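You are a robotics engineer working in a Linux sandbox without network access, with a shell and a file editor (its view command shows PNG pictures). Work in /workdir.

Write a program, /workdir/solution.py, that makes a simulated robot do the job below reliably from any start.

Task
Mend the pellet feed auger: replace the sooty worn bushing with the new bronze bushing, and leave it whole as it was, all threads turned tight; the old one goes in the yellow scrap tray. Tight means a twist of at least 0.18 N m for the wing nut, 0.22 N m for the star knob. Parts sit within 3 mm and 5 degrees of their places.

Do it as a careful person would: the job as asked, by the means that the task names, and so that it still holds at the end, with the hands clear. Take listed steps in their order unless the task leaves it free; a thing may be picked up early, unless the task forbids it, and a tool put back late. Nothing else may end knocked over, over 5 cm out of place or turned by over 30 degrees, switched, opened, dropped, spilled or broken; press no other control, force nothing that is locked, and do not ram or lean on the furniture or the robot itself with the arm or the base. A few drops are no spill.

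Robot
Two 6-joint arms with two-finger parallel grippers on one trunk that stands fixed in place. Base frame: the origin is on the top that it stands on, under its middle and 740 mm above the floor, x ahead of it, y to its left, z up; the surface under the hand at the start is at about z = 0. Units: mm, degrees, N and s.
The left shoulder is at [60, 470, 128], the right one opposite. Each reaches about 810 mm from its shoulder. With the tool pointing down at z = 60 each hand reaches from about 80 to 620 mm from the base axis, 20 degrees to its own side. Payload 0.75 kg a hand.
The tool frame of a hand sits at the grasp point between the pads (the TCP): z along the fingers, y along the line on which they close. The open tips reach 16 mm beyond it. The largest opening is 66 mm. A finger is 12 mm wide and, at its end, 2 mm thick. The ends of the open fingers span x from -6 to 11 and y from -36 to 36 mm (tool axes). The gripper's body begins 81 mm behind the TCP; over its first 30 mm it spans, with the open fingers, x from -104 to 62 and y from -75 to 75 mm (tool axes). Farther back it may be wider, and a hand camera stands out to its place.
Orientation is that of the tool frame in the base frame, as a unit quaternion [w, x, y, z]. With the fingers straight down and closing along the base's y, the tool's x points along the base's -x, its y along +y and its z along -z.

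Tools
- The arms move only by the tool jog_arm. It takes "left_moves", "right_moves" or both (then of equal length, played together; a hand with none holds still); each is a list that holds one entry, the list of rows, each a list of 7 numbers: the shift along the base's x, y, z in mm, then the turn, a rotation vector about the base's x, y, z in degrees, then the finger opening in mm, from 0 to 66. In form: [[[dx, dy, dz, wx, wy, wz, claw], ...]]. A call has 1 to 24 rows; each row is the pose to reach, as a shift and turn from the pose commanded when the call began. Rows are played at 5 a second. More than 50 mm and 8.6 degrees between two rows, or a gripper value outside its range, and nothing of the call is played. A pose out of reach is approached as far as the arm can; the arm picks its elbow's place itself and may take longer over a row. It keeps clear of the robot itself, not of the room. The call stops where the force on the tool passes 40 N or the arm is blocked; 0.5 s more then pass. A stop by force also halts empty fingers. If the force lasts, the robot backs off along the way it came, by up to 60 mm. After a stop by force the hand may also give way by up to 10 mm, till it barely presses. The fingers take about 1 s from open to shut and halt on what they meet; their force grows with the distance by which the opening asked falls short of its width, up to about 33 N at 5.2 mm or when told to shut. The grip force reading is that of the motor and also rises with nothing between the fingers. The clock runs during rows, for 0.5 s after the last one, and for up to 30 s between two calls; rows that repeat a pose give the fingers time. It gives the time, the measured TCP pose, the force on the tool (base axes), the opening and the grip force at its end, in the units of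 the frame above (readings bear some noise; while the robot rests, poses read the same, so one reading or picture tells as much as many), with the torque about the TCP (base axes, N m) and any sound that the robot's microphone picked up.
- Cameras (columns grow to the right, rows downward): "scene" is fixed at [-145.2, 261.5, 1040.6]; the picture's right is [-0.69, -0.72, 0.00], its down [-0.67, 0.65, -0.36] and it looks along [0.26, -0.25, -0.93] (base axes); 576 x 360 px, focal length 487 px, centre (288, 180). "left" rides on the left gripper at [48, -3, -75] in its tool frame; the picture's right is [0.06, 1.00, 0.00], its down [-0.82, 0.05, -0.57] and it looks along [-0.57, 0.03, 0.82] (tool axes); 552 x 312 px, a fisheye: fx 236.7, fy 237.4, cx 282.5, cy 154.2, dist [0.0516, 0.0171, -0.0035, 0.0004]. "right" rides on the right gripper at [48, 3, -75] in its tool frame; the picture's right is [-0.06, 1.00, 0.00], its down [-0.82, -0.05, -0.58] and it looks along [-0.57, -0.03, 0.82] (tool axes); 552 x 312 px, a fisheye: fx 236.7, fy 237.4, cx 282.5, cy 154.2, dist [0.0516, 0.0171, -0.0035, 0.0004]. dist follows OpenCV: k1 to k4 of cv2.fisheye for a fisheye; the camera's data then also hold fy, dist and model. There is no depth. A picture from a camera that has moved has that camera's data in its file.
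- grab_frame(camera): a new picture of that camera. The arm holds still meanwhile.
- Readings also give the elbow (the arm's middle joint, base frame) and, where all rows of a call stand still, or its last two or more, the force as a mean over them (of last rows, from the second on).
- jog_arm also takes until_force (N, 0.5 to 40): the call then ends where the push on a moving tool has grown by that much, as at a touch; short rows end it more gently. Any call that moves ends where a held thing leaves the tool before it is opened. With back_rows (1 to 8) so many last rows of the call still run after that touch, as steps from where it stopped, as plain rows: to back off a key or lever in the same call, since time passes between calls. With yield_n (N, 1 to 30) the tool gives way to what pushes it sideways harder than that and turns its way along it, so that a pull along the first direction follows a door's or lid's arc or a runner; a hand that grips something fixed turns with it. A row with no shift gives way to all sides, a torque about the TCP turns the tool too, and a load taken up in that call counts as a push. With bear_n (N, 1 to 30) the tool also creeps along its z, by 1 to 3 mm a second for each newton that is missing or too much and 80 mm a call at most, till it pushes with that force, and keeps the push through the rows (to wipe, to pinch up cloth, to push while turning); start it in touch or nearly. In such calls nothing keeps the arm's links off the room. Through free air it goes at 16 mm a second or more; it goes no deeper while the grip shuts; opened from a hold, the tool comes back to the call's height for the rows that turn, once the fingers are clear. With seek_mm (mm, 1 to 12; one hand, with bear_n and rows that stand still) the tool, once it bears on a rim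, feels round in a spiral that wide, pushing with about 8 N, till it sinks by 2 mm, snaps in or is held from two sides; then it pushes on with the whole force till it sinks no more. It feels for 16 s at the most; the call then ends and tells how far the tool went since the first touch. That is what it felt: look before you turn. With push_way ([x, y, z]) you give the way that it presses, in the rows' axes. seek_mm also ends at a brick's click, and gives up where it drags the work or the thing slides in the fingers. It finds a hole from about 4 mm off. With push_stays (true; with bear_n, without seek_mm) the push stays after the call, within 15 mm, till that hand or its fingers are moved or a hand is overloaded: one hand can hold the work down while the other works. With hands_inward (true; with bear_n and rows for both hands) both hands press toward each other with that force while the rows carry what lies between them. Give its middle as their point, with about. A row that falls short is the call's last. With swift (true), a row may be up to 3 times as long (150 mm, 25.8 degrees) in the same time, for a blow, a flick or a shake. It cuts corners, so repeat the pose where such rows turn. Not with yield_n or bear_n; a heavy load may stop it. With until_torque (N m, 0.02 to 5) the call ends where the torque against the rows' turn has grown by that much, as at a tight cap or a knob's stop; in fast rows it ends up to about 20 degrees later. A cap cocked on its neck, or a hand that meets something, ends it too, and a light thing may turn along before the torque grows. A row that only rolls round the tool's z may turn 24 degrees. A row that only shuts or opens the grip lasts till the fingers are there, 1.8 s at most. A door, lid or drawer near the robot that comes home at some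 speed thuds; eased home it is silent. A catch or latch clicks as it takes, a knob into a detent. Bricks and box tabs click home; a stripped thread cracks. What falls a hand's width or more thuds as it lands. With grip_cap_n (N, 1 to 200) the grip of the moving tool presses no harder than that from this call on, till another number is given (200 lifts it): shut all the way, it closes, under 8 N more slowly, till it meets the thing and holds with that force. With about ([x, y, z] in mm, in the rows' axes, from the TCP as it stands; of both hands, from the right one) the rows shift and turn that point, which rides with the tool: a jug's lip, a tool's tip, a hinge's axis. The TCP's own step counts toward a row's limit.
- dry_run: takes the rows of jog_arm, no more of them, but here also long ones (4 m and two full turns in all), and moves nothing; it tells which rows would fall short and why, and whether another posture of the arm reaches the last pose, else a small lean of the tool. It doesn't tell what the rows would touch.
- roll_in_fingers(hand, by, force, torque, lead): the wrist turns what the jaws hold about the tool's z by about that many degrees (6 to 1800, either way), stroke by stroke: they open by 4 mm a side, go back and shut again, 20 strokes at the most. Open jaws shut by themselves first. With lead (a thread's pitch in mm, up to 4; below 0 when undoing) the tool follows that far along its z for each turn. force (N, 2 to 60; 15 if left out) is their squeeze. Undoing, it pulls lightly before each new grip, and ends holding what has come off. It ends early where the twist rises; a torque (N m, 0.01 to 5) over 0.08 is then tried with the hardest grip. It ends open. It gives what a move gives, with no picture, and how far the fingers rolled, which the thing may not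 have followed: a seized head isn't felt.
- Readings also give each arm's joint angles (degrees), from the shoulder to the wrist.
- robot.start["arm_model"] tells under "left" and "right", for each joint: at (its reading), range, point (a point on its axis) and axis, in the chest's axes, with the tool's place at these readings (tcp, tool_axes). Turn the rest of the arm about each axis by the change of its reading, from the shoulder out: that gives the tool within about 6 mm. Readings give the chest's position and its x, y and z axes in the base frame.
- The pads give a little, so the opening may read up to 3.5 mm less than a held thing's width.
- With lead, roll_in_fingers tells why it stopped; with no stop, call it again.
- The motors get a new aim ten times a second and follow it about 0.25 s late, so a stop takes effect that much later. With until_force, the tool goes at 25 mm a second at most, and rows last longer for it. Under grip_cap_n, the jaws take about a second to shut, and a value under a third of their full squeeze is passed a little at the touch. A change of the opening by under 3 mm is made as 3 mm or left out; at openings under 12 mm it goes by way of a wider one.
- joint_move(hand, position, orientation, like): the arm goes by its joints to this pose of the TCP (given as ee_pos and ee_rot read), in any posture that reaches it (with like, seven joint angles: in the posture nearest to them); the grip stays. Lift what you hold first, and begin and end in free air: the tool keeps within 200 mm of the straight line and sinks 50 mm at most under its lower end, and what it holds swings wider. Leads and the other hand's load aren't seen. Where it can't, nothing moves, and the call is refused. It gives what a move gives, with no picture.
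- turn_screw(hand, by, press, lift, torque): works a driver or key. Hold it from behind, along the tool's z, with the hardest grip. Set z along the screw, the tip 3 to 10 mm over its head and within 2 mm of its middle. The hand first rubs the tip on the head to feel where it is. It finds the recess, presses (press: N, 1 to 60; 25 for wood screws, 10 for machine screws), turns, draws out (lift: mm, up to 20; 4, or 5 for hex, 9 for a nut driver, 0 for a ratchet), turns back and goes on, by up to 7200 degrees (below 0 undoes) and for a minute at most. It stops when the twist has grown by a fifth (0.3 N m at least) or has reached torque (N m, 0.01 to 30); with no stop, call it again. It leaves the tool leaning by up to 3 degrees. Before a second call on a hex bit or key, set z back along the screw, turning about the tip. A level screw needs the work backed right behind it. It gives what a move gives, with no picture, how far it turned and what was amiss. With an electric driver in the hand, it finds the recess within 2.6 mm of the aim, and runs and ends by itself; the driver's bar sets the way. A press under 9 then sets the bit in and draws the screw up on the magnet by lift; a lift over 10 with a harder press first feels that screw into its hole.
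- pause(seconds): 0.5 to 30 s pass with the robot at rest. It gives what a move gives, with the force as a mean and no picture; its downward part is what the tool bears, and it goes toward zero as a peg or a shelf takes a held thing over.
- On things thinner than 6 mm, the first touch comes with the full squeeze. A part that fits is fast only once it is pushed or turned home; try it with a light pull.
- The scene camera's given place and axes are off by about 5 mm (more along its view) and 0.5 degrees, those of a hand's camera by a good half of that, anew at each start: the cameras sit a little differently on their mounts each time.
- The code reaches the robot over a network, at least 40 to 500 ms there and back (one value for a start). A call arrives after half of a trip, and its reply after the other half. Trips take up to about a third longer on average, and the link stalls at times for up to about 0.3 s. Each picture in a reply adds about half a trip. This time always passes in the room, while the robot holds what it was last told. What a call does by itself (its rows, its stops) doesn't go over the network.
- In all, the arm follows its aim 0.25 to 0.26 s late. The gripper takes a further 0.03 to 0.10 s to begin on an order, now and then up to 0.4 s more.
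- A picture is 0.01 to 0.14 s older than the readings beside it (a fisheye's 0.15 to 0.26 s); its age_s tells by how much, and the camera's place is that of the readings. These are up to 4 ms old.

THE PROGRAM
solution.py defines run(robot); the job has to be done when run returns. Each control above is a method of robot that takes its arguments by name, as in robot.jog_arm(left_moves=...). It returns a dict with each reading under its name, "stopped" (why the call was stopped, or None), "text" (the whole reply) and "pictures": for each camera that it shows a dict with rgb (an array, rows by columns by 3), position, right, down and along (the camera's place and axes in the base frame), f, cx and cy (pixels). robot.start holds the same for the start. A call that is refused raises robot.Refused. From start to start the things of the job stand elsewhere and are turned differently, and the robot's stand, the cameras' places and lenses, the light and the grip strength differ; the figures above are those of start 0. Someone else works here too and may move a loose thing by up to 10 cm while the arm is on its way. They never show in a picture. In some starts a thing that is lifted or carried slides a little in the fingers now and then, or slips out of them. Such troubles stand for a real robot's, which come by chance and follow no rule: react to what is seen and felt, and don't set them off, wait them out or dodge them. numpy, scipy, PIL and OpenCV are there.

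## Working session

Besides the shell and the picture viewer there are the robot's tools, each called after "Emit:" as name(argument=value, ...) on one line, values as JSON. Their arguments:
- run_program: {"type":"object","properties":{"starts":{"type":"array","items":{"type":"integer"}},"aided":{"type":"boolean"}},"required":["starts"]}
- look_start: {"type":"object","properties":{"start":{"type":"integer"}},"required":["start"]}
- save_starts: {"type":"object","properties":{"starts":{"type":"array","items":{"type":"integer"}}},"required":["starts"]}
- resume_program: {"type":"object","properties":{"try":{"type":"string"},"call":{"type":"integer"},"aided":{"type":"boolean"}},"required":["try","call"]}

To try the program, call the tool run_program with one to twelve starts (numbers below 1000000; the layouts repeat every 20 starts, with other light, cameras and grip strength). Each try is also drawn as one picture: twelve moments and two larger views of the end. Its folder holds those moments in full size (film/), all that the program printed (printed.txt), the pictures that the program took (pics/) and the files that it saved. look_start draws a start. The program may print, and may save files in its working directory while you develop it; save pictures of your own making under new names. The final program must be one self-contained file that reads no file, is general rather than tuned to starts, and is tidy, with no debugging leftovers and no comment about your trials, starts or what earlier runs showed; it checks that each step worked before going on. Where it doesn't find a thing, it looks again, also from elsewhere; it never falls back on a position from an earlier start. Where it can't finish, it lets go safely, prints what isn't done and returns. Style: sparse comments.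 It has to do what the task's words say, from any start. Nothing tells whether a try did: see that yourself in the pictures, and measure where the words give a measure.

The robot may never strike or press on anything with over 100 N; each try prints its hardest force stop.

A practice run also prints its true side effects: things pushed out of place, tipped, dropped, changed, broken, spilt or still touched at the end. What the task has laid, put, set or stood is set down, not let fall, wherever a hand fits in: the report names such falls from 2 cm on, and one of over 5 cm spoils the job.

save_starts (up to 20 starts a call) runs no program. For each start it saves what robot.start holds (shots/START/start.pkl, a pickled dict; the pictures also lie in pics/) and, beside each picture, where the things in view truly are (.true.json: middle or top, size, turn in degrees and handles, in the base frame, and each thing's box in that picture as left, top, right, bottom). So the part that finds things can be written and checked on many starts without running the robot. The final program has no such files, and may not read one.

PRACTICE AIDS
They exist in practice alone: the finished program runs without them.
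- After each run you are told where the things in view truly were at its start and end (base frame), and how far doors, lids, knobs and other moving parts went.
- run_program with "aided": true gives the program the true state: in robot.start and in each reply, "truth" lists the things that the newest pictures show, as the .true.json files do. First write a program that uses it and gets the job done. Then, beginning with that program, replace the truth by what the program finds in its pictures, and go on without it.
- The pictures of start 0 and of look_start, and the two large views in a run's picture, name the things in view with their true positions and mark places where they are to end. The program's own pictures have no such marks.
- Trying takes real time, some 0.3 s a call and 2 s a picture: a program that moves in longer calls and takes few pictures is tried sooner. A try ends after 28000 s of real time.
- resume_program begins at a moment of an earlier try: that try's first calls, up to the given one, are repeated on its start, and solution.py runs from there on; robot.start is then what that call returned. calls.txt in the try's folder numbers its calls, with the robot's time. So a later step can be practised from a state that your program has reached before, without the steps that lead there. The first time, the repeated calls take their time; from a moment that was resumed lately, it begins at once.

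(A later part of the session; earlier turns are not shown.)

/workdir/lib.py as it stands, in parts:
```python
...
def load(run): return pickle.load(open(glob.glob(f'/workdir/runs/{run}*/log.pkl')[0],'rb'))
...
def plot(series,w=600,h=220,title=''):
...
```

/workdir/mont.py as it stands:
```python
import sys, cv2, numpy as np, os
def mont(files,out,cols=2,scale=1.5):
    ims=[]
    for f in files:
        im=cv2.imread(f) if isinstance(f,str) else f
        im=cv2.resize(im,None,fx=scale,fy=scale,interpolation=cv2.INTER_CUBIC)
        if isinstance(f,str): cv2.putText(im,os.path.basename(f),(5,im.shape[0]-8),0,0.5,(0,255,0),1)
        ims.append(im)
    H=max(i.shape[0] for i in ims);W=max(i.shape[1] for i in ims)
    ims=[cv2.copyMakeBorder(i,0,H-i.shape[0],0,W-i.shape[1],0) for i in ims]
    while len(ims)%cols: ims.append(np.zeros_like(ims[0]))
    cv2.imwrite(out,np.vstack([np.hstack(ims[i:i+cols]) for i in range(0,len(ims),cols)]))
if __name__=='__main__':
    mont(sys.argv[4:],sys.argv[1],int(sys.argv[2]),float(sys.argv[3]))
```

View /workdir/runs/020_start0/film.png

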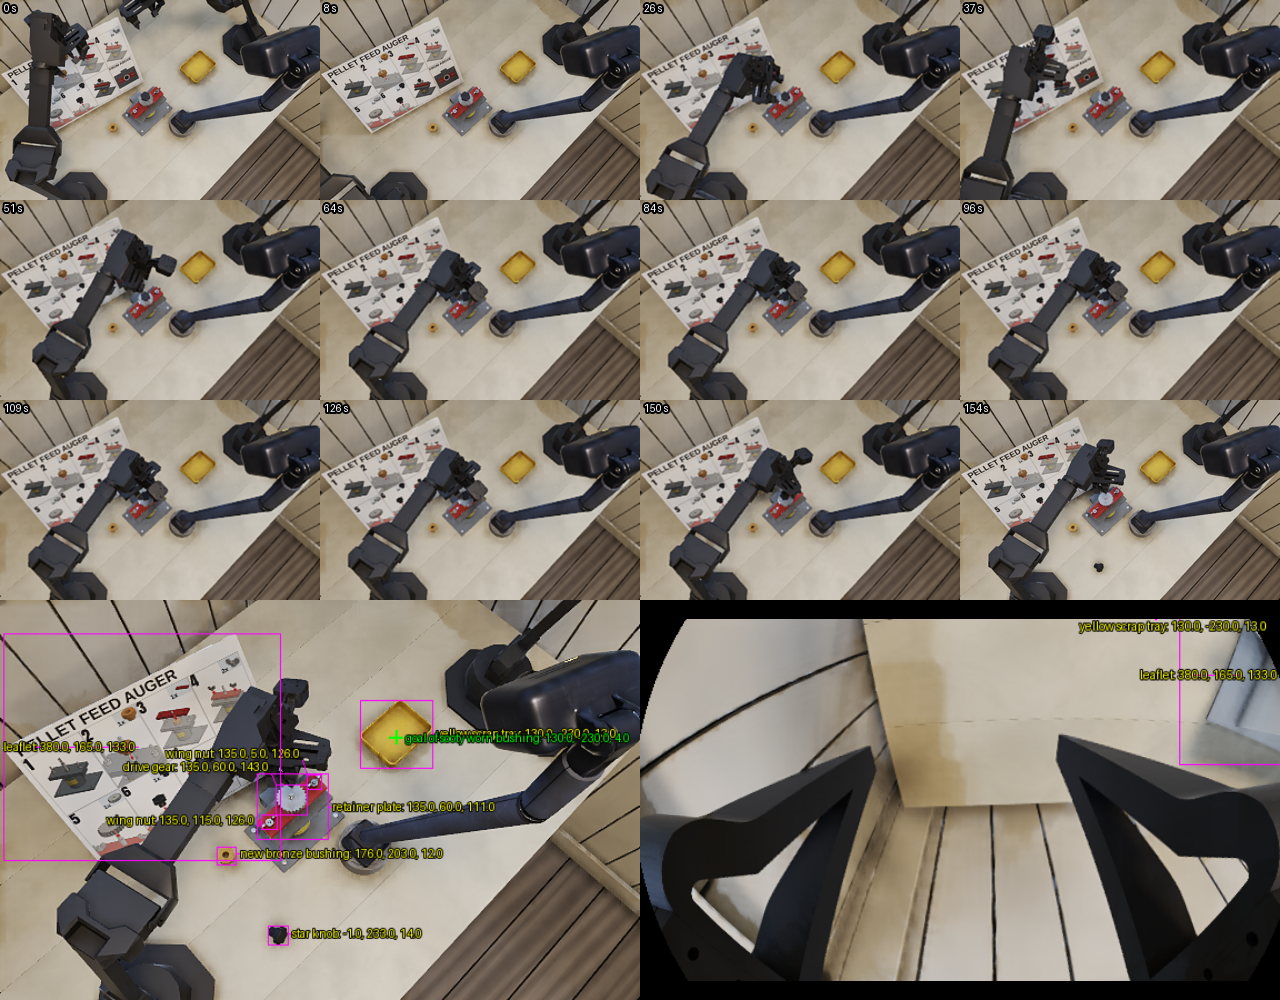

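```bash
cd /workdir && cat > fric.py <<'E'
from lib import *
ims=[]
for run in sys.argv[1:]:
    M=pickle.load(open(f'runs/{run}/moves.pkl','rb'))
    for arm in ('left','right'):
        F=[m for m in M if m[0]==arm and m[6]]
        if len(F)<4: continue
        for j in range(6):
            d=np.array([m[2][j]-m[1][j] for m in F]);lag=np.array([m[4][j] for m in F]);q2=np.array([m[3][1] for m in F]);ok=np.abs(d)>1.5
            A=np.c_[np.ones(ok.sum()),np.sign(d[ok])];x=np.linalg.lstsq(A,lag[ok],rcond=None)[0];print(run,arm,j,'n',ok.sum(),'sag,fric',x,'res',np.std(lag[ok]-A@x).round(2))
            if j<5 and j!=3: ims.append(plot([(q2[ok&(d>0)],lag[ok&(d>0)]),(q2[ok&(d<0)],lag[ok&(d<0)])],400,200,f'{run} j{j} vs q2'))
mont(ims,'/tmp/a.png',4,1)
E
python3 fric.py 020_start0 020_start6; grep -v "  mv\|twist" runs/020_start6/trace.txt | cut -c1-190 | sed -n 12,200p
```

```text
020_start0 left 0 n 9 sag,fric [-0.01  0.07] res 0.16
020_start0 left 1 n 12 sag,fric [-0.65  0.56] res 0.41
020_start0 left 2 n 13 sag,fric [-0.59  0.63] res 0.33
020_start0 left 3 n 6 sag,fric [0.18 0.24] res 0.15
020_start0 left 4 n 12 sag,fric [0.05 0.23] res 0.18
020_start0 left 5 n 8 sag,fric [0.16 0.25] res 0.25
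020_start6 left 0 n 32 sag,fric [-0.04  0.17] res 0.17
020_start6 left 1 n 63 sag,fric [-0.63  0.5 ] res 0.4
020_start6 left 2 n 71 sag,fric [-0.53  0.55] res 0.31
020_start6 left 3 n 10 sag,fric [0.05 0.26] res 0.14
020_start6 left 4 n 71 sag,fric [0.06 0.31] res 0.23
020_start6 left 5 n 34 sag,fric [-0.04  0.15] res 0.19
32 38s   pic 9 auger True 0.96 490 corr [-0.2 -0.3  0.3 -0.2 -0.   0.1] at [278.2 431.7 328.8] y-10 t5
32 38s STEP 1 take off the star knob
35 45s   pic 10 auger True 0.89 327 corr [ 0.1  0.1 -0.3  0.1  0.   0. ] at [291.1 109.8 213.6] y150 t1
35 45s   pic 10 part star knob [289.  111.9 149. ] y-90 t0 moved [-0.1  0.2 -1.   0.   0.  -0.1] share 1.00 [([285.0, 110.0, 164.0], -90.0, 0)]
40 50s   shut star knob 29.40
69 126s   pic 11 held star knob [-0.1 -0.  32.6] y5 t0 moved [-0.1 -0.   0.1 -0.1  0.3  4.5] share 0.93 [([286.0, 110.0, 201.0], 84.0, 0)]
73 132s   pic 12 held star knob [-0.4 -0.1 32.9] y6 t0 moved [-0.3 -0.1  0.3 -0.1 -0.2  1.1] share 1.00 [([257.0, 320.0, 49.0], 28.0, 0)]
79 139s   pic 13 part star knob [261.5 318.7  -1. ] y-90 t0 moved [ 0.4  0.2 -1.  -0.   0.  -0.1] share 1.00 [([259.0, 318.0, 15.0], 30.0, 0)]
79 139s STEP 2 take off the drive gear
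83 146s   pic 14 auger True 0.82 197 corr [ 0.1  0.2 -0.2  0.  -0.   0. ] at [289.7 112.4 186.9] y-45 t1
83 146s   pic 14 part drive gear [289.5 111.1 135.3] y-90 t0 moved [ 0.4 -0.5 -0.7  0.   0.1 -0. ] share 1.00 [([285.0, 110.0, 143.0], -90.0, 0)]
88 151s   shut drive gear 51.50
91 154s   pic 15 held drive gear [ 0.6  0.  16.5] y45 t0 moved [-1.2  0.  -0.  -0.4 -0.2 -0.1] share 0.97 [([285.0, 109.0, 177.0], -90.0, 1)]
96 162s   pic 16 held drive gear [ 0.6 -0.1 16.5] y45 t0 moved [-0.  -0.1 -0.   0.3  0.   0. ] share 1.00 [([316.0, 418.0, 44.0], -30.0, 0)]
102 169s   pic 17 part drive gear [320.8 419.7  -1.8] y-30 t0 moved [-0.3  0.3 -1.8  0.  -0.   0.1] share 0.99 [([317.0, 417.0, 7.0], -30.0, 0)]
102 169s STEP 3 take off the second wing nut
107 178s   pic 18 auger True 0.97 494 corr [ 0.1  0.3 -0.2  0.   0.   0. ] at [290.1 167.3 168.7] y-90 t0
107 178s   pic 18 part second wing nut [288.9 166.8 116.1] y-89 t0 moved [ 0.   0.3  0.1 -0.  -0.   0.3] share 0.82 [([285.0, 165.0, 126.0], -90.0, 0), ([285.0, 55.0, 126.0], -90.0, 0)]
111 183s   shut second wing nut 12.90
142 271s   pic 19 held second wing nut [-0.7 -0.1 19.7] y22 t0 moved [-0.7 -0.1  0.2 -0.   0.5 22.4] share 0.83 [([286.0, 164.0, 157.0], 127.0, 1), ([285.0, 55.0, 126.0], -90.0, 0)]
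147 278s   pic 20 held second wing nut [-0.9 -0.1 19.7] y22 t0 moved [-0.2  0.   0.1 -0.1 -0.6 -0.4] share 0.83 [([219.0, 398.0, 43.0], 120.0, 0), ([285.0, 55.0, 126.0], -90.0, 0)]
153 285s   pic 21 part second wing nut [222.3 399.2  -0.1] y-60 t0 moved [ 0.5  0.2 -0.1 -0.   0.1 -0.3] share 0.85 [([220.0, 398.0, 10.0], 120.0, 0), ([285.0, 55.0, 126.0], -90.0, 0)]
153 285s STEP 4 take off the first wing nut
158 294s   pic 22 auger True 0.85 169 corr [ 0.3 -0.  -0.2 -0.  -0.  -0. ] at [289.9  54.9 165.9] y-90 t1
158 294s   pic 22 part first wing nut [289.3  56.6 116.4] y-91 t0 moved [ 0.   0.2  0.4 -0.   0.1 -0.9] share 0.92 [([220.0, 398.0, 10.0], 120.0, 0), ([285.0, 55.0, 126.0], -90.0, 0)]
164 300s   shut first wing nut 12.90
195 388s   pic 23 held first wing nut [-1.3 -0.1 18.5] y22 t0 moved [-1.3 -0.1 -1.  -0.1  0.  22.3] share 0.84 [([220.0, 398.0, 10.0], 120.0, 0), ([285.0, 56.0, 154.0], 113.0, 1)]
200 398s   pic 24 held first wing nut [-1.1 -0.1 18.1] y23 t0 moved [ 0.1 -0.  -0.4  0.1  0.3  0.3] share 0.84 [([220.0, 398.0, 10.0], 120.0, 0), ([416.0, 457.0, 44.0], 179.0, 1)]
207 405s   pic 25 part first wing nut [418.7 459.9  -0.9] y0 t0 moved [-0.5 -0.2 -0.9  0.   0.   0.1] share 0.85 [([220.0, 398.0, 10.0], 120.0, 0), ([417.0, 457.0, 10.0], 180.0, 0)]
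207 405s STEP 5 take off the retainer plate
213 416s   pic 26 auger True 0.99 248 corr [ 0.3  0.1 -0.1 -0.  -0.   0. ] at [291.  111.5 158.6] y-90 t0
213 416s   pic 26 part retainer plate [289.1 111.6 106.3] y-90 t0 moved [-0.   0.2  0.3  0.   0.  -0. ] share 0.98 [([285.0, 110.0, 111.0], -90.0, 0)]
215 419s   shut retainer plate 39.60
218 422s   pic 27 held retainer plate [-1.3 -0.  15.7] y0 t0 moved [-1.2 -0.   0.5  0.2 -0.1  0.1] share 0.97 [([284.0, 110.0, 176.0], -90.0, 1)]
222 428s   pic 28 held retainer plate [-1.3 -0.  15.6] y0 t0 moved [ 0.1  0.  -0.1 -0.1  0.1 -0. ] share 0.99 [([157.0, 261.0, 40.0], -91.0, 0)]
228 434s   pic 29 part retainer plate [160.2 258.6   1.1] y-90 t0 moved [ 0.3  1.   1.1  0.1 -0.   0. ] share 1.00 [([157.0, 259.0, 5.0], -90.0, 0)]
228 434s STEP 6 put the worn bushing in the tray
233 443s   pic 30 auger True 0.96 168 corr [ 0.3  0.4 -0.   0.  -0.1  0. ] at [287.  106.7 144.9] y-120 t24
233 443s   pic 30 part worn bushing [289.  111.2  82.1] y-90 t0 moved [-0.1 -0.1  0.1  0.  -0.  -0. ] share 0.82 [([285.0, 110.0, 94.0], -90.0, 0)]
238 448s   shut worn bushing 31.10
241 452s   pic 31 held worn bushing [-7.6  0.2 28.4] y-28 t23 moved [-0.8  0.1 -0.5  0.1  1.3  0. ] share 0.97 [([285.0, 109.0, 181.0], -94.0, 1)]
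246 460s   pic 32 held worn bushing [-7.8  0.2 28.4] y-29 t23 moved [-0.2  0.  -0.1  0.1 -0.1 -0.3] share 0.95 [([274.0, -150.0, 42.0], 116.0, 2)]
252 466s   pic 33 part worn bushing [ 281.9 -150.2    4.6] y120 t0 moved [ 0.2  1.   0.6 -0.   0.  -0. ] share 1.00 [([277.0, -151.0, 16.0], 115.0, 0)]
252 466s STEP 7 fit the new bushing
257 475s   pic 34 part new bushing [160.9  24.6   0.5] y-0 t0 moved [-1.3 -2.1  0.5 -0.   0.  -0. ] share 0.95 [([158.0, 25.0, 12.0], -103.0, 0)]
259 478s   shut new bushing 31.10
262 481s   pic 35 held new bushing [ 1.4 -0.1 29.4] y-165 t6 moved [-0.8 -0.1  0.1 -0.2 -0.3  0.2] share 0.98 [([158.0, 26.0, 45.0], -101.0, 0)]
267 487s   pic 36 auger True 0.99 218 corr [ 0.   0.1 -0.4  0.  -0.   0. ] at [287.8 112.9 207.2] y-45 t6
267 487s   pic 36 held new bushing [ 1.6 -0.1 29.2] y-165 t6 moved [ 0.1  0.  -0.3 -0.1  0.   0.1] share 0.98 [([284.0, 111.0, 190.0], 19.0, 0)]
280 503s   pic 37 auger True 0.92 206 corr [-0.1  0.1 -0.1  0.  -0.   0. ] at [286.  111.3 147.9] y-45 t6
280 503s   pic 37 part new bushing [288.4 111.2  82.5] y120 t0 moved [-0.6 -0.2  0.5 -0.  -0.1  0. ] share 0.95 [([285.0, 110.0, 94.0], 20.0, 0)]
281 504s STEP 8 fit the retainer plate
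285 509s   pic 38 part retainer plate [160.  258.9   0.7] y-90 t0 moved [-0.2  0.3 -0.4  0.1 -0.   0. ] share 1.00 [([157.0, 259.0, 5.0], -90.0, 0)]
290 514s   shut retainer plate 39.60
293 516s   pic 39 held retainer plate [-1.7 -0.  17.6] y-0 t0 moved [-1.  -0.   0.4  0.1 -0.   0.1] share 0.99 [([156.0, 259.0, 42.0], -90.0, 0)]
297 521s   pic 40 auger False 0.00 0 corr [0. 0. 0. 0. 0. 0.] at [289.  113.1 189.6] y-90 t1
297 521s   pic 40 held retainer plate [-1.9 -0.  17.8] y-0 t1 moved [-0.2 -0.   0.1  0.2 -0.1  0. ] share 0.98 [([285.0, 111.0, 177.0], -90.0, 1)]
304 529s   MISS at [ 3.4 -1.5] next [0. 0.]
314 540s   pic 41 auger True 0.79 280 corr [-0.2  0.1 -0.2  0.  -0.1 -0. ] at [288.2 110.7 157.6] y-90 t1
314 540s   pic 41 part retainer plate [289.5 110.7 106.6] y-90 t0 moved [ 0.4 -0.6  0.6  0.  -0.  -0.2] share 1.00 [([286.0, 109.0, 111.0], -90.0, 0)]
315 541s STEP 9 fit the first wing nut
320 551s   pic 42 part first wing nut [418.7 460.2  -0.8] y-0 t0 moved [ 0.1  0.3  0.1 -0.   0.  -0.4] share 0.91 [([220.0, 398.0, 10.0], 120.0, 0), ([417.0, 457.0, 10.0], 180.0, 0)]
323 555s   shut first wing nut 12.90
326 557s   pic 43 held first wing nut [ 1.1 -0.2 19.8] y0 t1 moved [ 0.2 -0.1  0.3 -0.1  0.7  1.1] share 0.81 [([220.0, 398.0, 10.0], 120.0, 0), ([418.0, 458.0, 45.0], 180.0, 0)]
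331 567s   pic 44 auger True 0.63 193 corr [ 0.1  0.1 -0.1  0.  -0.  -0. ] at [290.2  55.4 157.1] y-44 t0
331 567s   pic 44 held first wing nut [ 1.1 -0.1 19.9] y-0 t1 moved [-0.   0.1  0.1  0.   0.2 -0.7] share 0.88 [([220.0, 398.0, 10.0], 120.0, 0), ([286.0, 55.0, 147.0], 136.0, 0)]
335 571s   MISS at [0.6 0.1] next [-0.8 -0.4]
364 655s ! jog_arm ['stopped in row 7 (left hand): the torque grew by the amount asked; ']
374 663s   pic 45 auger True 0.76 186 corr [-0.3  0.1 -0.  -0.  -0.  -0. ] at [288.7  54.6 169.2] y-123 t0
374 663s   pic 45 part first wing nut [289.2  56.6 116.7] y-87 t0 moved [-0.1  0.4  0.7 -0.   0.   3.1] share 0.82 [([220.0, 398.0, 10.0], 120.0, 0), ([285.0, 55.0, 126.0], 93.0, 0)]
375 664s STEP 10 fit the second wing nut
380 672s   pic 46 part second wing nut [222.5 399.3   0. ] y-61 t0 moved [ 0.1  0.1  0.1  0.  -0.  -0.6] share 0.89 [([220.0, 398.0, 10.0], 120.0, 0), ([285.0, 55.0, 126.0], 93.0, 0)]
382 674s   shut second wing nut 12.90
385 677s   pic 47 held second wing nut [-0.2  0.  18.4] y-1 t0 moved [ 0.1  0.   0.2  0.   0.3 -1.1] share 0.85 [([220.0, 397.0, 46.0], 120.0, 1), ([285.0, 55.0, 126.0], 93.0, 0)]
390 684s   pic 48 auger True 0.72 392 corr [ 0.4  0.1 -0.   0.   0.   0. ] at [289.8 167.  155.7] y-31 t0
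390 684s   pic 48 held second wing nut [-0.4  0.  18.7] y-2 t0 moved [-0.2  0.   0.2  0.3 -0.2 -0.7] share 0.85 [([286.0, 166.0, 147.0], 150.0, 0), ([285.0, 55.0, 126.0], 93.0, 0)]
419 767s ! jog_arm ['stopped in row 7 (left hand): the torque grew by the amount asked; ']
428 775s   pic 49 auger True 0.83 408 corr [-0.3  0.2 -0.1  0.  -0.  -0. ] at [288.8 167.  168.9] y-104 t1
428 775s   pic 49 part second wing nut [288.9 166.8 116.6] y-76 t0 moved [-0.   0.6  0.6 -0.  -0.  14.3] share 0.87 [([285.0, 165.0, 126.0], 105.0, 0), ([285.0, 55.0, 126.0], 93.0, 0)]
429 776s STEP 11 fit the drive gear
435 784s   pic 50 part drive gear [320.6 419.7  -2.3] y-30 t0 moved [-0.1 -0.  -0.5 -0.  -0.  -0. ] share 1.00 [([317.0, 417.0, 7.0], -30.0, 0)]
437 787s   shut drive gear 51.50
440 790s   pic 51 held drive gear [ 0.2 -0.1 17.5] y45 t0 moved [-0.1 -0.1 -0.6 -0.1  0.2  0.3] share 0.99 [([316.0, 419.0, 43.0], -30.0, 0)]
445 798s   pic 52 auger True 0.63 172 corr [-0.3  0.   0.   0.  -0.   0. ] at [288.8 110.5 191.1] y-45 t0
445 798s   pic 52 held drive gear [ 0.2  0.  17.5] y45 t0 moved [ 0.   0.1  0.  -0.3 -0.  -0.1] share 0.98 [([284.0, 110.0, 181.0], -90.0, 0)]
449 802s   MISS at [0.7 0.5] next [-0.8 -0.4]
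457 811s   pic 53 auger True 0.64 198 corr [-0.   0.1 -0.   0.  -0.   0. ] at [290.3 109.9 186.1] y-45 t1
457 811s   pic 53 part drive gear [289.7 110.4 135.2] y-90 t0 moved [ 0.5 -0.8 -0.8  0.1  0.1 -0. ] share 0.99 [([285.0, 110.0, 143.0], -90.0, 0)]
458 812s STEP 12 fit the star knob
462 818s   pic 54 part star knob [261.5 318.9  -1.3] y-90 t0 moved [-0.1  0.1 -0.2 -0.  -0.  -0.1] share 1.00 [([259.0, 318.0, 15.0], 30.0, 0)]
464 820s   shut star knob 29.40
467 823s   pic 55 held star knob [-0.6 -0.  31.5] y0 t1 moved [-0.6 -0.  -0.4 -0.  -0.4  0.2] share 1.00 [([261.0, 317.0, 51.0], 30.0, 0)]
471 828s   pic 56 auger True 0.74 191 corr [-0.2 -0.  -0.1  0.  -0.1  0.1] at [289.5 112.2 202.3] y-44 t1
471 828s   pic 56 held star knob [-0.8 -0.  31.5] y0 t1 moved [-0.2  0.   0.1 -0.  -0.4 -0.1] share 0.97 [([286.0, 111.0, 186.0], 75.0, 1)]
475 832s   MISS at [0.9 2.1] next [0. 0.]
503 917s ! jog_arm ['stopped in row 3 (left hand): the torque grew by the amount asked; ']
511 923s   pic 57 auger True 0.87 208 corr [-0.2  0.1 -0.1  0.  -0.   0. ] at [289.3 110.9 215.8] y-79 t2
511 923s   pic 57 part star knob [288.7 111.1 148.6] y-75 t0 moved [-0.4 -0.  -1.4 -0.1 -0.  14.9] share 0.98 [([285.0, 110.0, 164.0], 45.0, 0)]
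512 924s STEP 13 clear the hands
515 929s DONE
```

View /tmp/a.png

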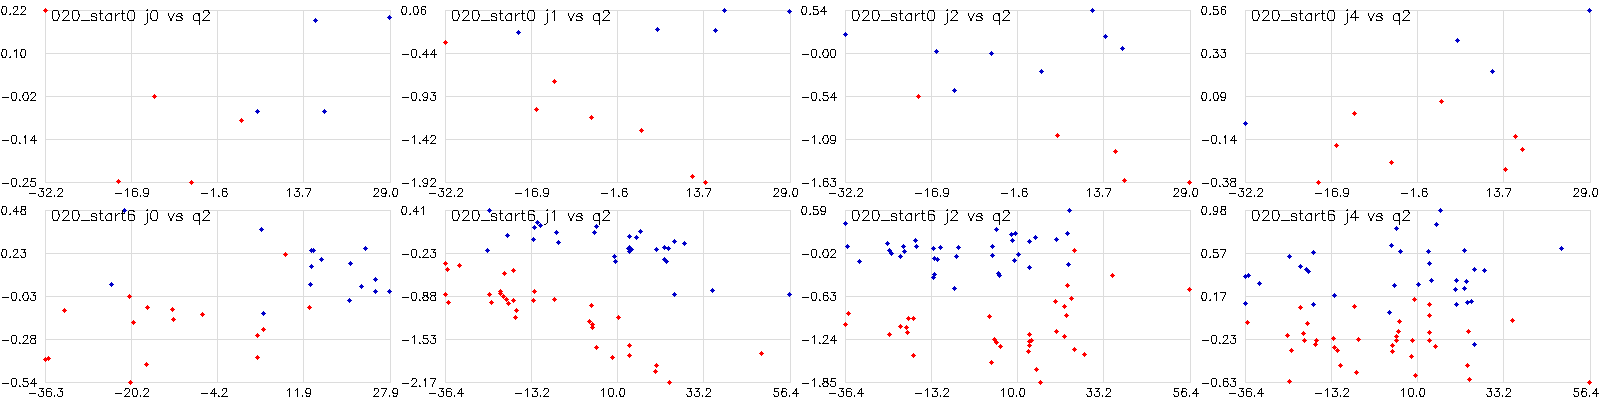

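```bash
cd /workdir; wc -l src/*.py; cat src/10_geom.py src/20_vision.py src/30_model.py
```

```text
  112 src/10_geom.py
  251 src/20_vision.py
   56 src/30_model.py
  258 src/40_robot.py
  142 src/50_plan.py
   26 src/60_find.py
  422 src/70_job.py
    4 src/80_run.py
 1271 total
"""Mends the pellet feed auger: strips it, swaps the bushing and builds it up again."""
import cv2
import numpy as np
from scipy.spatial.transform import Rotation

X, Y, Z = np.eye(3)
DOWN = np.diag([-1.0, 1.0, -1.0])


def rot(w):
    return cv2.Rodrigues(np.radians(np.asarray(w, float)))[0]


def rotvec(R):
    return Rotation.from_matrix(R).as_rotvec(degrees=True)


def pose(R=np.eye(3), p=(0, 0, 0)):
    T = np.eye(4)
    T[:3, :3], T[:3, 3] = R, p
    return T


def inv(T):
    return pose(T[:3, :3].T, -T[:3, :3].T @ T[:3, 3])


def carry(T, P):
    return np.asarray(P, float) @ T[:3, :3].T + T[:3, 3]


def nudge(T, d):
    """T shifted by d[:3] and turned by d[3:] about its own origin, in its parent's axes."""
    return pose(rot(d[3:]) @ T[:3, :3], T[:3, 3] + d[:3])


def gap(A, B):
    """The nudge that takes B to A."""
    return np.r_[A[:3, 3] - B[:3, 3], rotvec(A[:3, :3] @ B[:3, :3].T)]


def raised(T, dz):
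    return pose(T[:3, :3], T[:3, 3] + Z * dz)


def rolled(T, angle):
    return T @ pose(rot(Z * angle))


def upright(p, yaw=0.0):
    return pose(rot(Z * yaw), p)


def hand_pose(p, yaw, lean=0.0):
    """Fingers down at p; a positive lean takes the wrist away from the camera's side."""
    return pose(rot(Z * yaw) @ rot(Y * lean) @ DOWN, p)


def yaw_of(T):
    return np.degrees(np.arctan2(-T[0, 1], T[1, 1]))


def tilt_of(T):
    return np.degrees(np.arccos(np.clip(T[2, 2], -1, 1)))


def wrap(a, period=360.0):
    return (a + period / 2) % period - period / 2


def norm(v):
    return float(np.linalg.norm(v))


class Chain:
    """The joint chain of one arm, as the motors read it."""

    def __init__(self, model, chest):
        self.live = [i for i, a in enumerate(model["axis"]) if norm(a) > 0.5]
        self.at = np.array(model["at"])[self.live]
        self.points = np.array(model["point"])[self.live] + chest
        axes = np.array(model["axis"])[self.live]
        self.axes = axes / np.linalg.norm(axes, axis=1)[:, None]
        self.limits = np.array(model["range"], float)[self.live]
        self.tool = pose(Rotation.from_matrix(np.array(model["tool_axes"]).T).as_matrix(), np.array(model["tcp"]) + chest)

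    def links(self, q):
        """The tool's pose, and each joint's axis and a point on it."""
        R, p, axes, points = np.eye(3), np.zeros(3), np.zeros((6, 3)), np.zeros((6, 3))
        for i, turn in enumerate(q - self.at):
            axes[i], points[i] = R @ self.axes[i], R @ self.points[i] + p
            R = R @ rot(self.axes[i] * turn)
            p = points[i] - R @ self.points[i]
        return pose(R, p) @ self.tool, axes, points

    def forward(self, q):
        return self.links(q)[0]

    def solve(self, goal, q):
        """Joint angles near q for the goal, or None."""
        q = np.array(q, float)
        for _ in range(25):
            T, axes, points = self.links(q)
            e = gap(goal, T)
            if np.abs(e).max() < 0.01:
                return q
            J = np.vstack([np.radians(np.cross(axes, T[:3, 3] - points).T), axes.T])
            step = np.linalg.solve(J.T @ J + 1e-4 * np.eye(6), J.T @ e)
            q += step * min(1.0, 25 / np.abs(step[:5]).max())
        return None


FINGER = np.array([(-34, 9, -72), (-22.4, 5.7, -40), (-2, 0, 16), (7.7, 0, 16), (7.7, 2.1, 16), (14.8, 17.4, -20),
                   (20, 19, -24), (20, 75, -24), (0, 95, -60), (-34, 60, -72)])
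FINGER_EDGES = [((5.4, 0.06, 15.95), (-2.0, 0.06, 16.02), np.linspace(0.1, 0.75, 6)),
                ((-2.0, 0.06, 16.02), (-22.45, 5.73, -40), np.linspace(0.08, 0.9, 22)),
                ((15.94, 19.81, -25), (7.72, 2.1, 16), np.linspace(0.25, 0.92, 16))]


class View:
    """One picture with its lens."""

    def __init__(self, picture):
        self.rgb = picture["rgb"]
        self.height, self.width = self.rgb.shape[:2]
        self.f = np.array([picture["f"], picture.get("fy", picture["f"])])
        self.c = np.array([picture["cx"], picture["cy"]]) - 0.5
        self.k = picture.get("dist")
        axes = np.array([picture["right"], picture["down"], picture["along"]]).T
        self.read = pose(Rotation.from_matrix(axes).as_matrix(), picture["position"])
        self.pose = self.read
        self.lab = cv2.GaussianBlur(cv2.cvtColor(self.rgb.astype(np.float32) / 255, cv2.COLOR_RGB2LAB), (0, 0), 0.6)
        self.masked = np.zeros((self.height, self.width), bool)

    def pixels(self, P, camera=None):
        C = carry(inv(self.pose if camera is None else camera), P)
        if self.k is None:
            return C[..., :2] / np.maximum(C[..., 2:], 1e-3) * self.f + self.c
        r = np.hypot(C[..., 0], C[..., 1]) + 1e-9
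        t = np.arctan2(r, C[..., 2])
        return C[..., :2] * (t * self.stretch(t) / r)[..., None] * self.f + self.c

    def stretch(self, t):
        t2, k = t * t, self.k
        return 1 + t2 * (k[0] + t2 * (k[1] + t2 * (k[2] + t2 * k[3])))

    def rays(self, uv):
        """Unit rays in the camera's own axes."""
        m = (np.asarray(uv, float) - self.c) / self.f
        r = np.hypot(m[..., 0], m[..., 1]) + 1e-9
        t = np.arctan(r)
        if self.k is not None:
            for _ in range(8):
                t = r / self.stretch(t)
        return np.concatenate([m * (np.sin(t) / r)[..., None], np.cos(t)[..., None]], -1)

    def on_level(self, uv, z):
        d = self.rays(uv) @ self.pose[:3, :3].T
        return self.pose[:3, 3] + d * ((z - self.pose[2, 3]) / np.minimum(d[..., 2:], -1e-3))

    def sample(self, uv, image=None):
        uv = np.atleast_2d(uv).astype(np.float32)
        flat = uv.reshape(-1, uv.shape[-2], 2)
        out = cv2.remap(self.lab if image is None else image, flat[..., 0], flat[..., 1], cv2.INTER_CUBIC,
                        borderMode=cv2.BORDER_REPLICATE)
        return out.reshape(uv.shape[:-1] + out.shape[2:])

    def clear(self, uv):
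        i = np.round(uv).astype(int)
        ok = (i[..., 0] >= 0) & (i[..., 0] < self.width) & (i[..., 1] >= 0) & (i[..., 1] < self.height)
        ok[ok] = ~self.masked[i[ok][:, 1], i[ok][:, 0]]
        return ok

    def mask_fingers(self, mount, opening):
        t = np.linspace(0, 1, 8, endpoint=False)[:, None, None]
        outline = (FINGER + t * (np.roll(FINGER, -1, 0) - FINGER)).transpose(1, 0, 2).reshape(-1, 3) + Y * opening / 2
        mask = np.zeros((self.height, self.width), np.uint8)
        for side in (-1, 1):
            cv2.fillPoly(mask, [np.round(self.pixels(outline * (1, side, 1), mount)).astype(np.int32)], 1)
        rows, cols = np.mgrid[:self.height, :self.width]
        mask[np.hypot(cols - self.c[0], rows - self.c[1]) > 1.13 * self.f[0]] = 1
        mask[[0, -1]] = 1
        self.masked = cv2.dilate(mask, np.ones((5, 5), np.uint8)) > 0

    def project_edges(self, P, along, camera):
        uv = self.pixels(P, camera)
        t = self.pixels(P + 0.2 * along, camera) - uv
        length = np.linalg.norm(t, axis=1) + 1e-9
        return uv, np.c_[t[:, 1], -t[:, 0]] / length[:, None], length * 5

    def edges_near(self, uv, normal, reach, rising=False):
        """Offsets and strengths of the three strongest edges along each normal."""
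        t = np.arange(-reach - 1, reach + 1.1, 0.5)
        line = uv[:, None] + t[None, :, None] * normal[:, None]
        side = np.c_[-normal[:, 1], normal[:, 0]][:, None]
        profile = sum(self.sample(line + k * side) for k in (-1, 0, 1)) / 3
        slope = profile[:, 2:] - profile[:, :-2]
        g = np.maximum(slope[..., 0], 0) if rising else np.linalg.norm(slope, axis=2)
        a, b, c = g[:, :-2], g[:, 1:-1], g[:, 2:]
        peak = np.where((b > a) & (b >= c), b, 0)
        offset = t[2:-2] + 0.25 * (a - c) / np.minimum(a - 2 * b + c, -1e-6)
        best = np.argsort(-peak, 1)[:, :3]
        return np.take_along_axis(offset, best, 1), np.take_along_axis(peak, best, 1)

    def best_shift(self, uv, normal, reach):
        """The picture shift that lays these edges on the most contrast."""
        gx, gy = (cv2.Sobel(self.lab, cv2.CV_32F, i, 1 - i) / 8 for i in (1, 0))
        bins = np.round(np.arctan2(normal[:, 1], normal[:, 0]) / np.pi * 12).astype(int) % 12
        size = 2 * reach + 1
        score = np.zeros((size, size))
        for k in np.unique(bins):
            c, s = np.cos(k * np.pi / 12), np.sin(k * np.pi / 12)
            g = np.clip(np.linalg.norm(gx * c + gy * s, axis=2) - np.linalg.norm(gy * c - gx * s, axis=2), 0, None)
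            g = np.where(self.masked, 0.1, g / (g + 2)).astype(np.float32)
            g = np.pad(cv2.GaussianBlur(g, (0, 0), 1.5), reach, constant_values=0.1)
            for x, y in np.round(uv[bins == k]).astype(int):
                score += g[y:y + size, x:x + size]
        y, x = np.unravel_index(score.argmax(), score.shape)
        return np.array([x - reach, y - reach])


class Solid:
    """An upright prism: a round one, or one over a polygon. Plain solids hide edges but offer none."""

    def __init__(self, z0, z1, centre=(0, 0), radius=None, outline=None, plain=False, bore=0.0, rims=(0, 1), uprights=True):
        self.z, self.centre, self.radius, self.bore = (z0, z1), np.array(centre, float), radius, bore
        self.outline = None if outline is None else np.array(outline, float) + self.centre
        self.plain, self.rims, self.uprights = plain, rims, uprights

    def edges(self, eye, step):
        points, along = [], []

        def line(a, b):
            a, b = np.array(a, float), np.array(b, float)
            n = max(1, round(norm(b - a) / step))
            points.append(a + (np.arange(n)[:, None] + 0.5) / n * (b - a))
            along.append(np.tile((b - a) / norm(b - a), (n, 1)))

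        def circle(radius, z):
            a = np.linspace(0, 2 * np.pi, max(12, int(2 * np.pi * radius / step)), endpoint=False)
            points.append(np.c_[self.centre + radius * np.c_[np.cos(a), np.sin(a)], 0 * a + z])
            along.append(np.c_[-np.sin(a), np.cos(a), 0 * a])

        for z in (self.z[i] for i in self.rims):
            if self.outline is None:
                circle(self.radius, z)
            else:
                for a, b in zip(self.outline, np.roll(self.outline, -1, 0)):
                    line((*a, z), (*b, z))
        if self.bore:
            circle(self.bore, self.z[int(eye[2] > self.z[0])])
        corners = self.outline
        if corners is None:
            d = eye[:2] - self.centre
            a = np.arctan2(d[1], d[0]) + np.array([-1, 1]) * np.arccos(min(1, self.radius / (norm(d) + 1e-6)))
            corners = self.centre + self.radius * np.c_[np.cos(a), np.sin(a)]
        for c in corners if self.uprights else ():
            line((*c, self.z[0]), (*c, self.z[1]))
        return np.vstack(points), np.vstack(along)

    def points(self, step=6.0):
        """Points all over its walls and its top."""
        if self.outline is None:
            a = np.linspace(0, 2 * np.pi, max(8, int(2 * np.pi * self.radius / step)), endpoint=False)
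            rim = self.centre + self.radius * np.c_[np.cos(a), np.sin(a)]
        else:
            rim = np.vstack([np.linspace(a, b, 1 + int(norm(b - a) / step), endpoint=False)
                             for a, b in zip(self.outline, np.roll(self.outline, -1, 0))])
        top = np.mgrid[rim[:, 0].min():rim[:, 0].max():step * 1.5, rim[:, 1].min():rim[:, 1].max():step * 1.5].reshape(2, -1).T
        if self.outline is None:
            top = top[np.linalg.norm(top - self.centre, axis=1) < self.radius]
        levels = np.linspace(*self.z, 2 + int((self.z[1] - self.z[0]) / step / 2))
        return np.vstack([np.c_[xy, np.full(len(xy), z)] for xy, z in [(top, self.z[1]), *((rim, z) for z in levels)]])

    def hides(self, P, eye, skin=0.3):
        D = eye - P
        D = np.where(np.abs(D) < 1e-6, 1e-6, D)
        a, b = (self.z[0] + skin - P[:, 2]) / D[:, 2], (self.z[1] - skin - P[:, 2]) / D[:, 2]
        near, far = np.maximum(np.minimum(a, b), 0), np.minimum(np.maximum(a, b), 1)
        if self.radius is None:
            a = (self.outline.min(0) + skin - P[:, :2]) / D[:, :2]
            b = (self.outline.max(0) - skin - P[:, :2]) / D[:, :2]
            return np.minimum(far, np.maximum(a, b).min(1)) > np.maximum(near, np.minimum(a, b).max(1))
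        o = P[:, :2] - self.centre
        A, B = (D[:, :2] ** 2).sum(1), (o * D[:, :2]).sum(1)
        root = np.sqrt(np.maximum(B * B - A * ((o * o).sum(1) - (self.radius - skin) ** 2), 0))
        return np.minimum(far, (root - B) / A) > np.maximum(near, (-root - B) / A)


class Wire:
    """An edge that hides nothing."""

    plain = False

    def __init__(self, points):
        self.points = np.array(points, float)

    def edges(self, eye, step):
        along = np.gradient(self.points, axis=0)
        return self.points, along / np.linalg.norm(along, axis=1)[:, None]

    def hides(self, P, eye, skin):
        return np.zeros(len(P), bool)


def ring(radius, z0, z1, centre=(0, 0), **options):
    """A round solid of which only the top rim shows."""
    return Solid(z0, z1, centre, radius, rims=(1,), uprights=False, **options)


def block(x0, x1, y0, y1, z0, z1, **options):
    return Solid(z0, z1, outline=[(x0, y0), (x1, y0), (x1, y1), (x0, y1)], **options)


def lobed(count, radius, depth, points):
    a = np.linspace(0, 2 * np.pi, count * points, endpoint=False)
    return (radius - depth * (1 - np.cos(count * a)) / 2)[:, None] * np.c_[np.cos(a), np.sin(a)]


def seen_edges(view, solids, camera, others=(), step=2.0):
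    """Edge points of the solids that this camera sees; others are (solids, their pose in the same frame)."""
    eye = camera[:3, 3]
    P, along = (np.vstack(a) for a in zip(*(s.edges(eye, step) for s in solids if not s.plain)))
    uv, normal, length = view.project_edges(P, along, camera)
    ok = view.clear(uv) & (length > 0.2)
    for shape, T in [(solids, np.eye(4)), *others]:
        local, local_eye = carry(inv(T), P), carry(inv(T), eye)
        for s in shape:
            ok &= ~s.hides(local, local_eye, 0.3 if shape is solids else -0.5)
    return P[ok], along[ok]


def fit_edges(view, edges, camera_at, prior, reaches, noise=1.2, rising=False):
    """Fits the parameters d of camera_at(d) so that edges(camera) meet the picture's.

    Gives d, its covariance, the share of edge points that were met, and their number."""
    d, weight = np.zeros(len(prior)), np.linalg.inv(prior)
    spread, share, count = prior, 0.0, 0
    for reach in reaches:
        camera = camera_at(d)
        P, along = edges(camera)
        if len(P) < 8:
            return d, prior, 0.0, 0
        uv, normal, _ = view.project_edges(P, along, camera)
        offset, strength = view.edges_near(uv, normal, reach, rising)
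        w = np.clip((strength - 1) / 5, 0, 1) / (1 + (offset / max(reach / 3, 0.6)) ** 2) ** 2
        e, w = offset[np.arange(len(P)), w.argmax(1)], w.max(1)
        J = np.array([((view.pixels(P, camera_at(d + 0.01 * unit)) - uv) * normal).sum(1) * 100 for unit in np.eye(len(d))]).T
        spread = np.linalg.inv(J.T @ (J * w[:, None]) / noise ** 2 + weight)
        d = d + spread @ (J.T @ (w * e) / noise ** 2 - weight @ d)
        share, count = float(np.mean((np.abs(e) < 0.9) & (w > 0.08))), len(P)
    return d, spread, share, count


def fit_part(view, shape, guess, spread, reaches, others=(), camera=None, step=1.5):
    """The pose near the guess at which the shape's edges meet the picture's, and the share that do."""
    camera = view.pose if camera is None else camera
    around = [(solids, inv(guess) @ T) for solids, T in others]
    d, _, share, _ = fit_edges(view, lambda eye: seen_edges(view, shape, eye, around, step),
                               lambda d: inv(nudge(guess, d)) @ camera, spread, reaches, 0.8)
    return nudge(guess, d), share


def cloud(solids):
    return np.vstack([s.points() for s in solids])


class Kind:
    """How a part looks and is held: pinch is the pads' height over its foot, period the turn between like grips."""

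    def __init__(self, edges, bulk, pinch, width, period, pitch=0.0, travel=0.0):
        self.edges, self.bulk, self.points = edges, bulk, cloud(bulk)
        self.low, self.high = self.points.min(0), self.points.max(0)
        self.pinch, self.width, self.period, self.pitch, self.travel = pinch, width, period, pitch, travel
        self.open = min(66.0, width + 20)


# The auger's frame: origin on the table under the shaft, x along the plate. Its chute may be on either side.
STUD = 55.0
STUD_TOP, SHOULDER, SHAFT_TOP = 128.0, 136.0, 164.0
HOUSING = [block(-85.4, 85.4, -60.3, 60.3, 0, 4), Solid(4, 80, radius=30.5, rims=()), block(-70, 70, -36, 36, 80, 94),
           block(-23.1, 23.1, -74.5, 74.5, 20, 61.3, plain=True), ring(10.4, 93, 94),
           *(ring(4.7, 4, 9.5, (70.2 * i, 45.2 * j)) for i in (-1, 1) for j in (-1, 1)),
           *(ring(6.85, 94, 106, (STUD * i, 0)) for i in (-1, 1)),
           *(Solid(106, STUD_TOP, (STUD * i, 0), 3, plain=True) for i in (-1, 1)),
           Solid(94, SHOULDER, radius=6, plain=True), Solid(SHOULDER, SHAFT_TOP, radius=4, plain=True)]
HOUSING_POINTS = cloud(HOUSING)
SEATED_PLATE = block(-70, 70, -20, 20, 106, 116)
TRAY = [block(-65, 65, -50, -45, 0, 25), block(-65, 65, 45, 50, 0, 25), block(-65, -60, -50, 50, 0, 25), block(60, 65, -50, 50, 0, 25)]
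TRAY_POINTS = cloud(TRAY)
TRAY_FLOOR = 4.0

ARC = np.radians(np.linspace(20, 170, 12))
BUSHING = Kind([Solid(12, 24, radius=17, bore=6.4), Solid(0, 12, radius=10, rims=(0,))],
               [Solid(12, 24, radius=17), Solid(0, 12, radius=10)], 19, 32, 15)
PLATE = Kind([block(-70, 70, -20, 20, 0, 10), ring(6.8, 0, 10), *(ring(3.45, 0, 10, (STUD * i, 0)) for i in (-1, 1))],
             [block(-70, 70, -20, 20, 0, 10)], 5.5, 39.5, 180)
NUT = Kind([ring(7.04, 0, 11, bore=3.1),
            *(Wire(np.c_[i * (12 + 5.1 * np.cos(ARC)), 0 * ARC + 1.76 * j, 13.6 + 6.2 * np.sin(ARC)]) for i in (-1, 1) for j in (-1, 1))],
           [Solid(0, 11, radius=7), block(-17, 17, -2, 2, 4, 20)], 7.5, 12.5, 180, pitch=1.0, travel=6.3)
GEAR = Kind([ring(24, 0, 14, outline=lobed(24, 28, 3.6, 2), bore=4.3)], [Solid(0, 14, radius=28)], 6, 53.2, 15)
KNOB = Kind([ring(14, 15, 28.5, outline=lobed(6, 16.85, 3.05, 10)), Solid(0, 15, radius=8, plain=True)],
            [Solid(15, 28.5, radius=17), Solid(0, 15, radius=8)], 20.5, 30, 60, pitch=1.25, travel=8.0)


class Part:
    """One part. Its pose is in the auger's frame while it is on its pin, else in the base frame."""

    def __init__(self, name, kind, seat, gates, pinned=True):
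        self.name, self.kind, self.seat, self.gates = name, kind, upright(seat), gates
        self.pinned = pinned
        self.pose = self.seat if pinned else None


def hold_on(kind, turn, lean, along=0.0):
    """A hand's pose in the part's frame."""
    return hand_pose((along, 0, kind.pinch + abs(lean) / 15), turn, lean) @ pose(p=(0, 0, -12))
```

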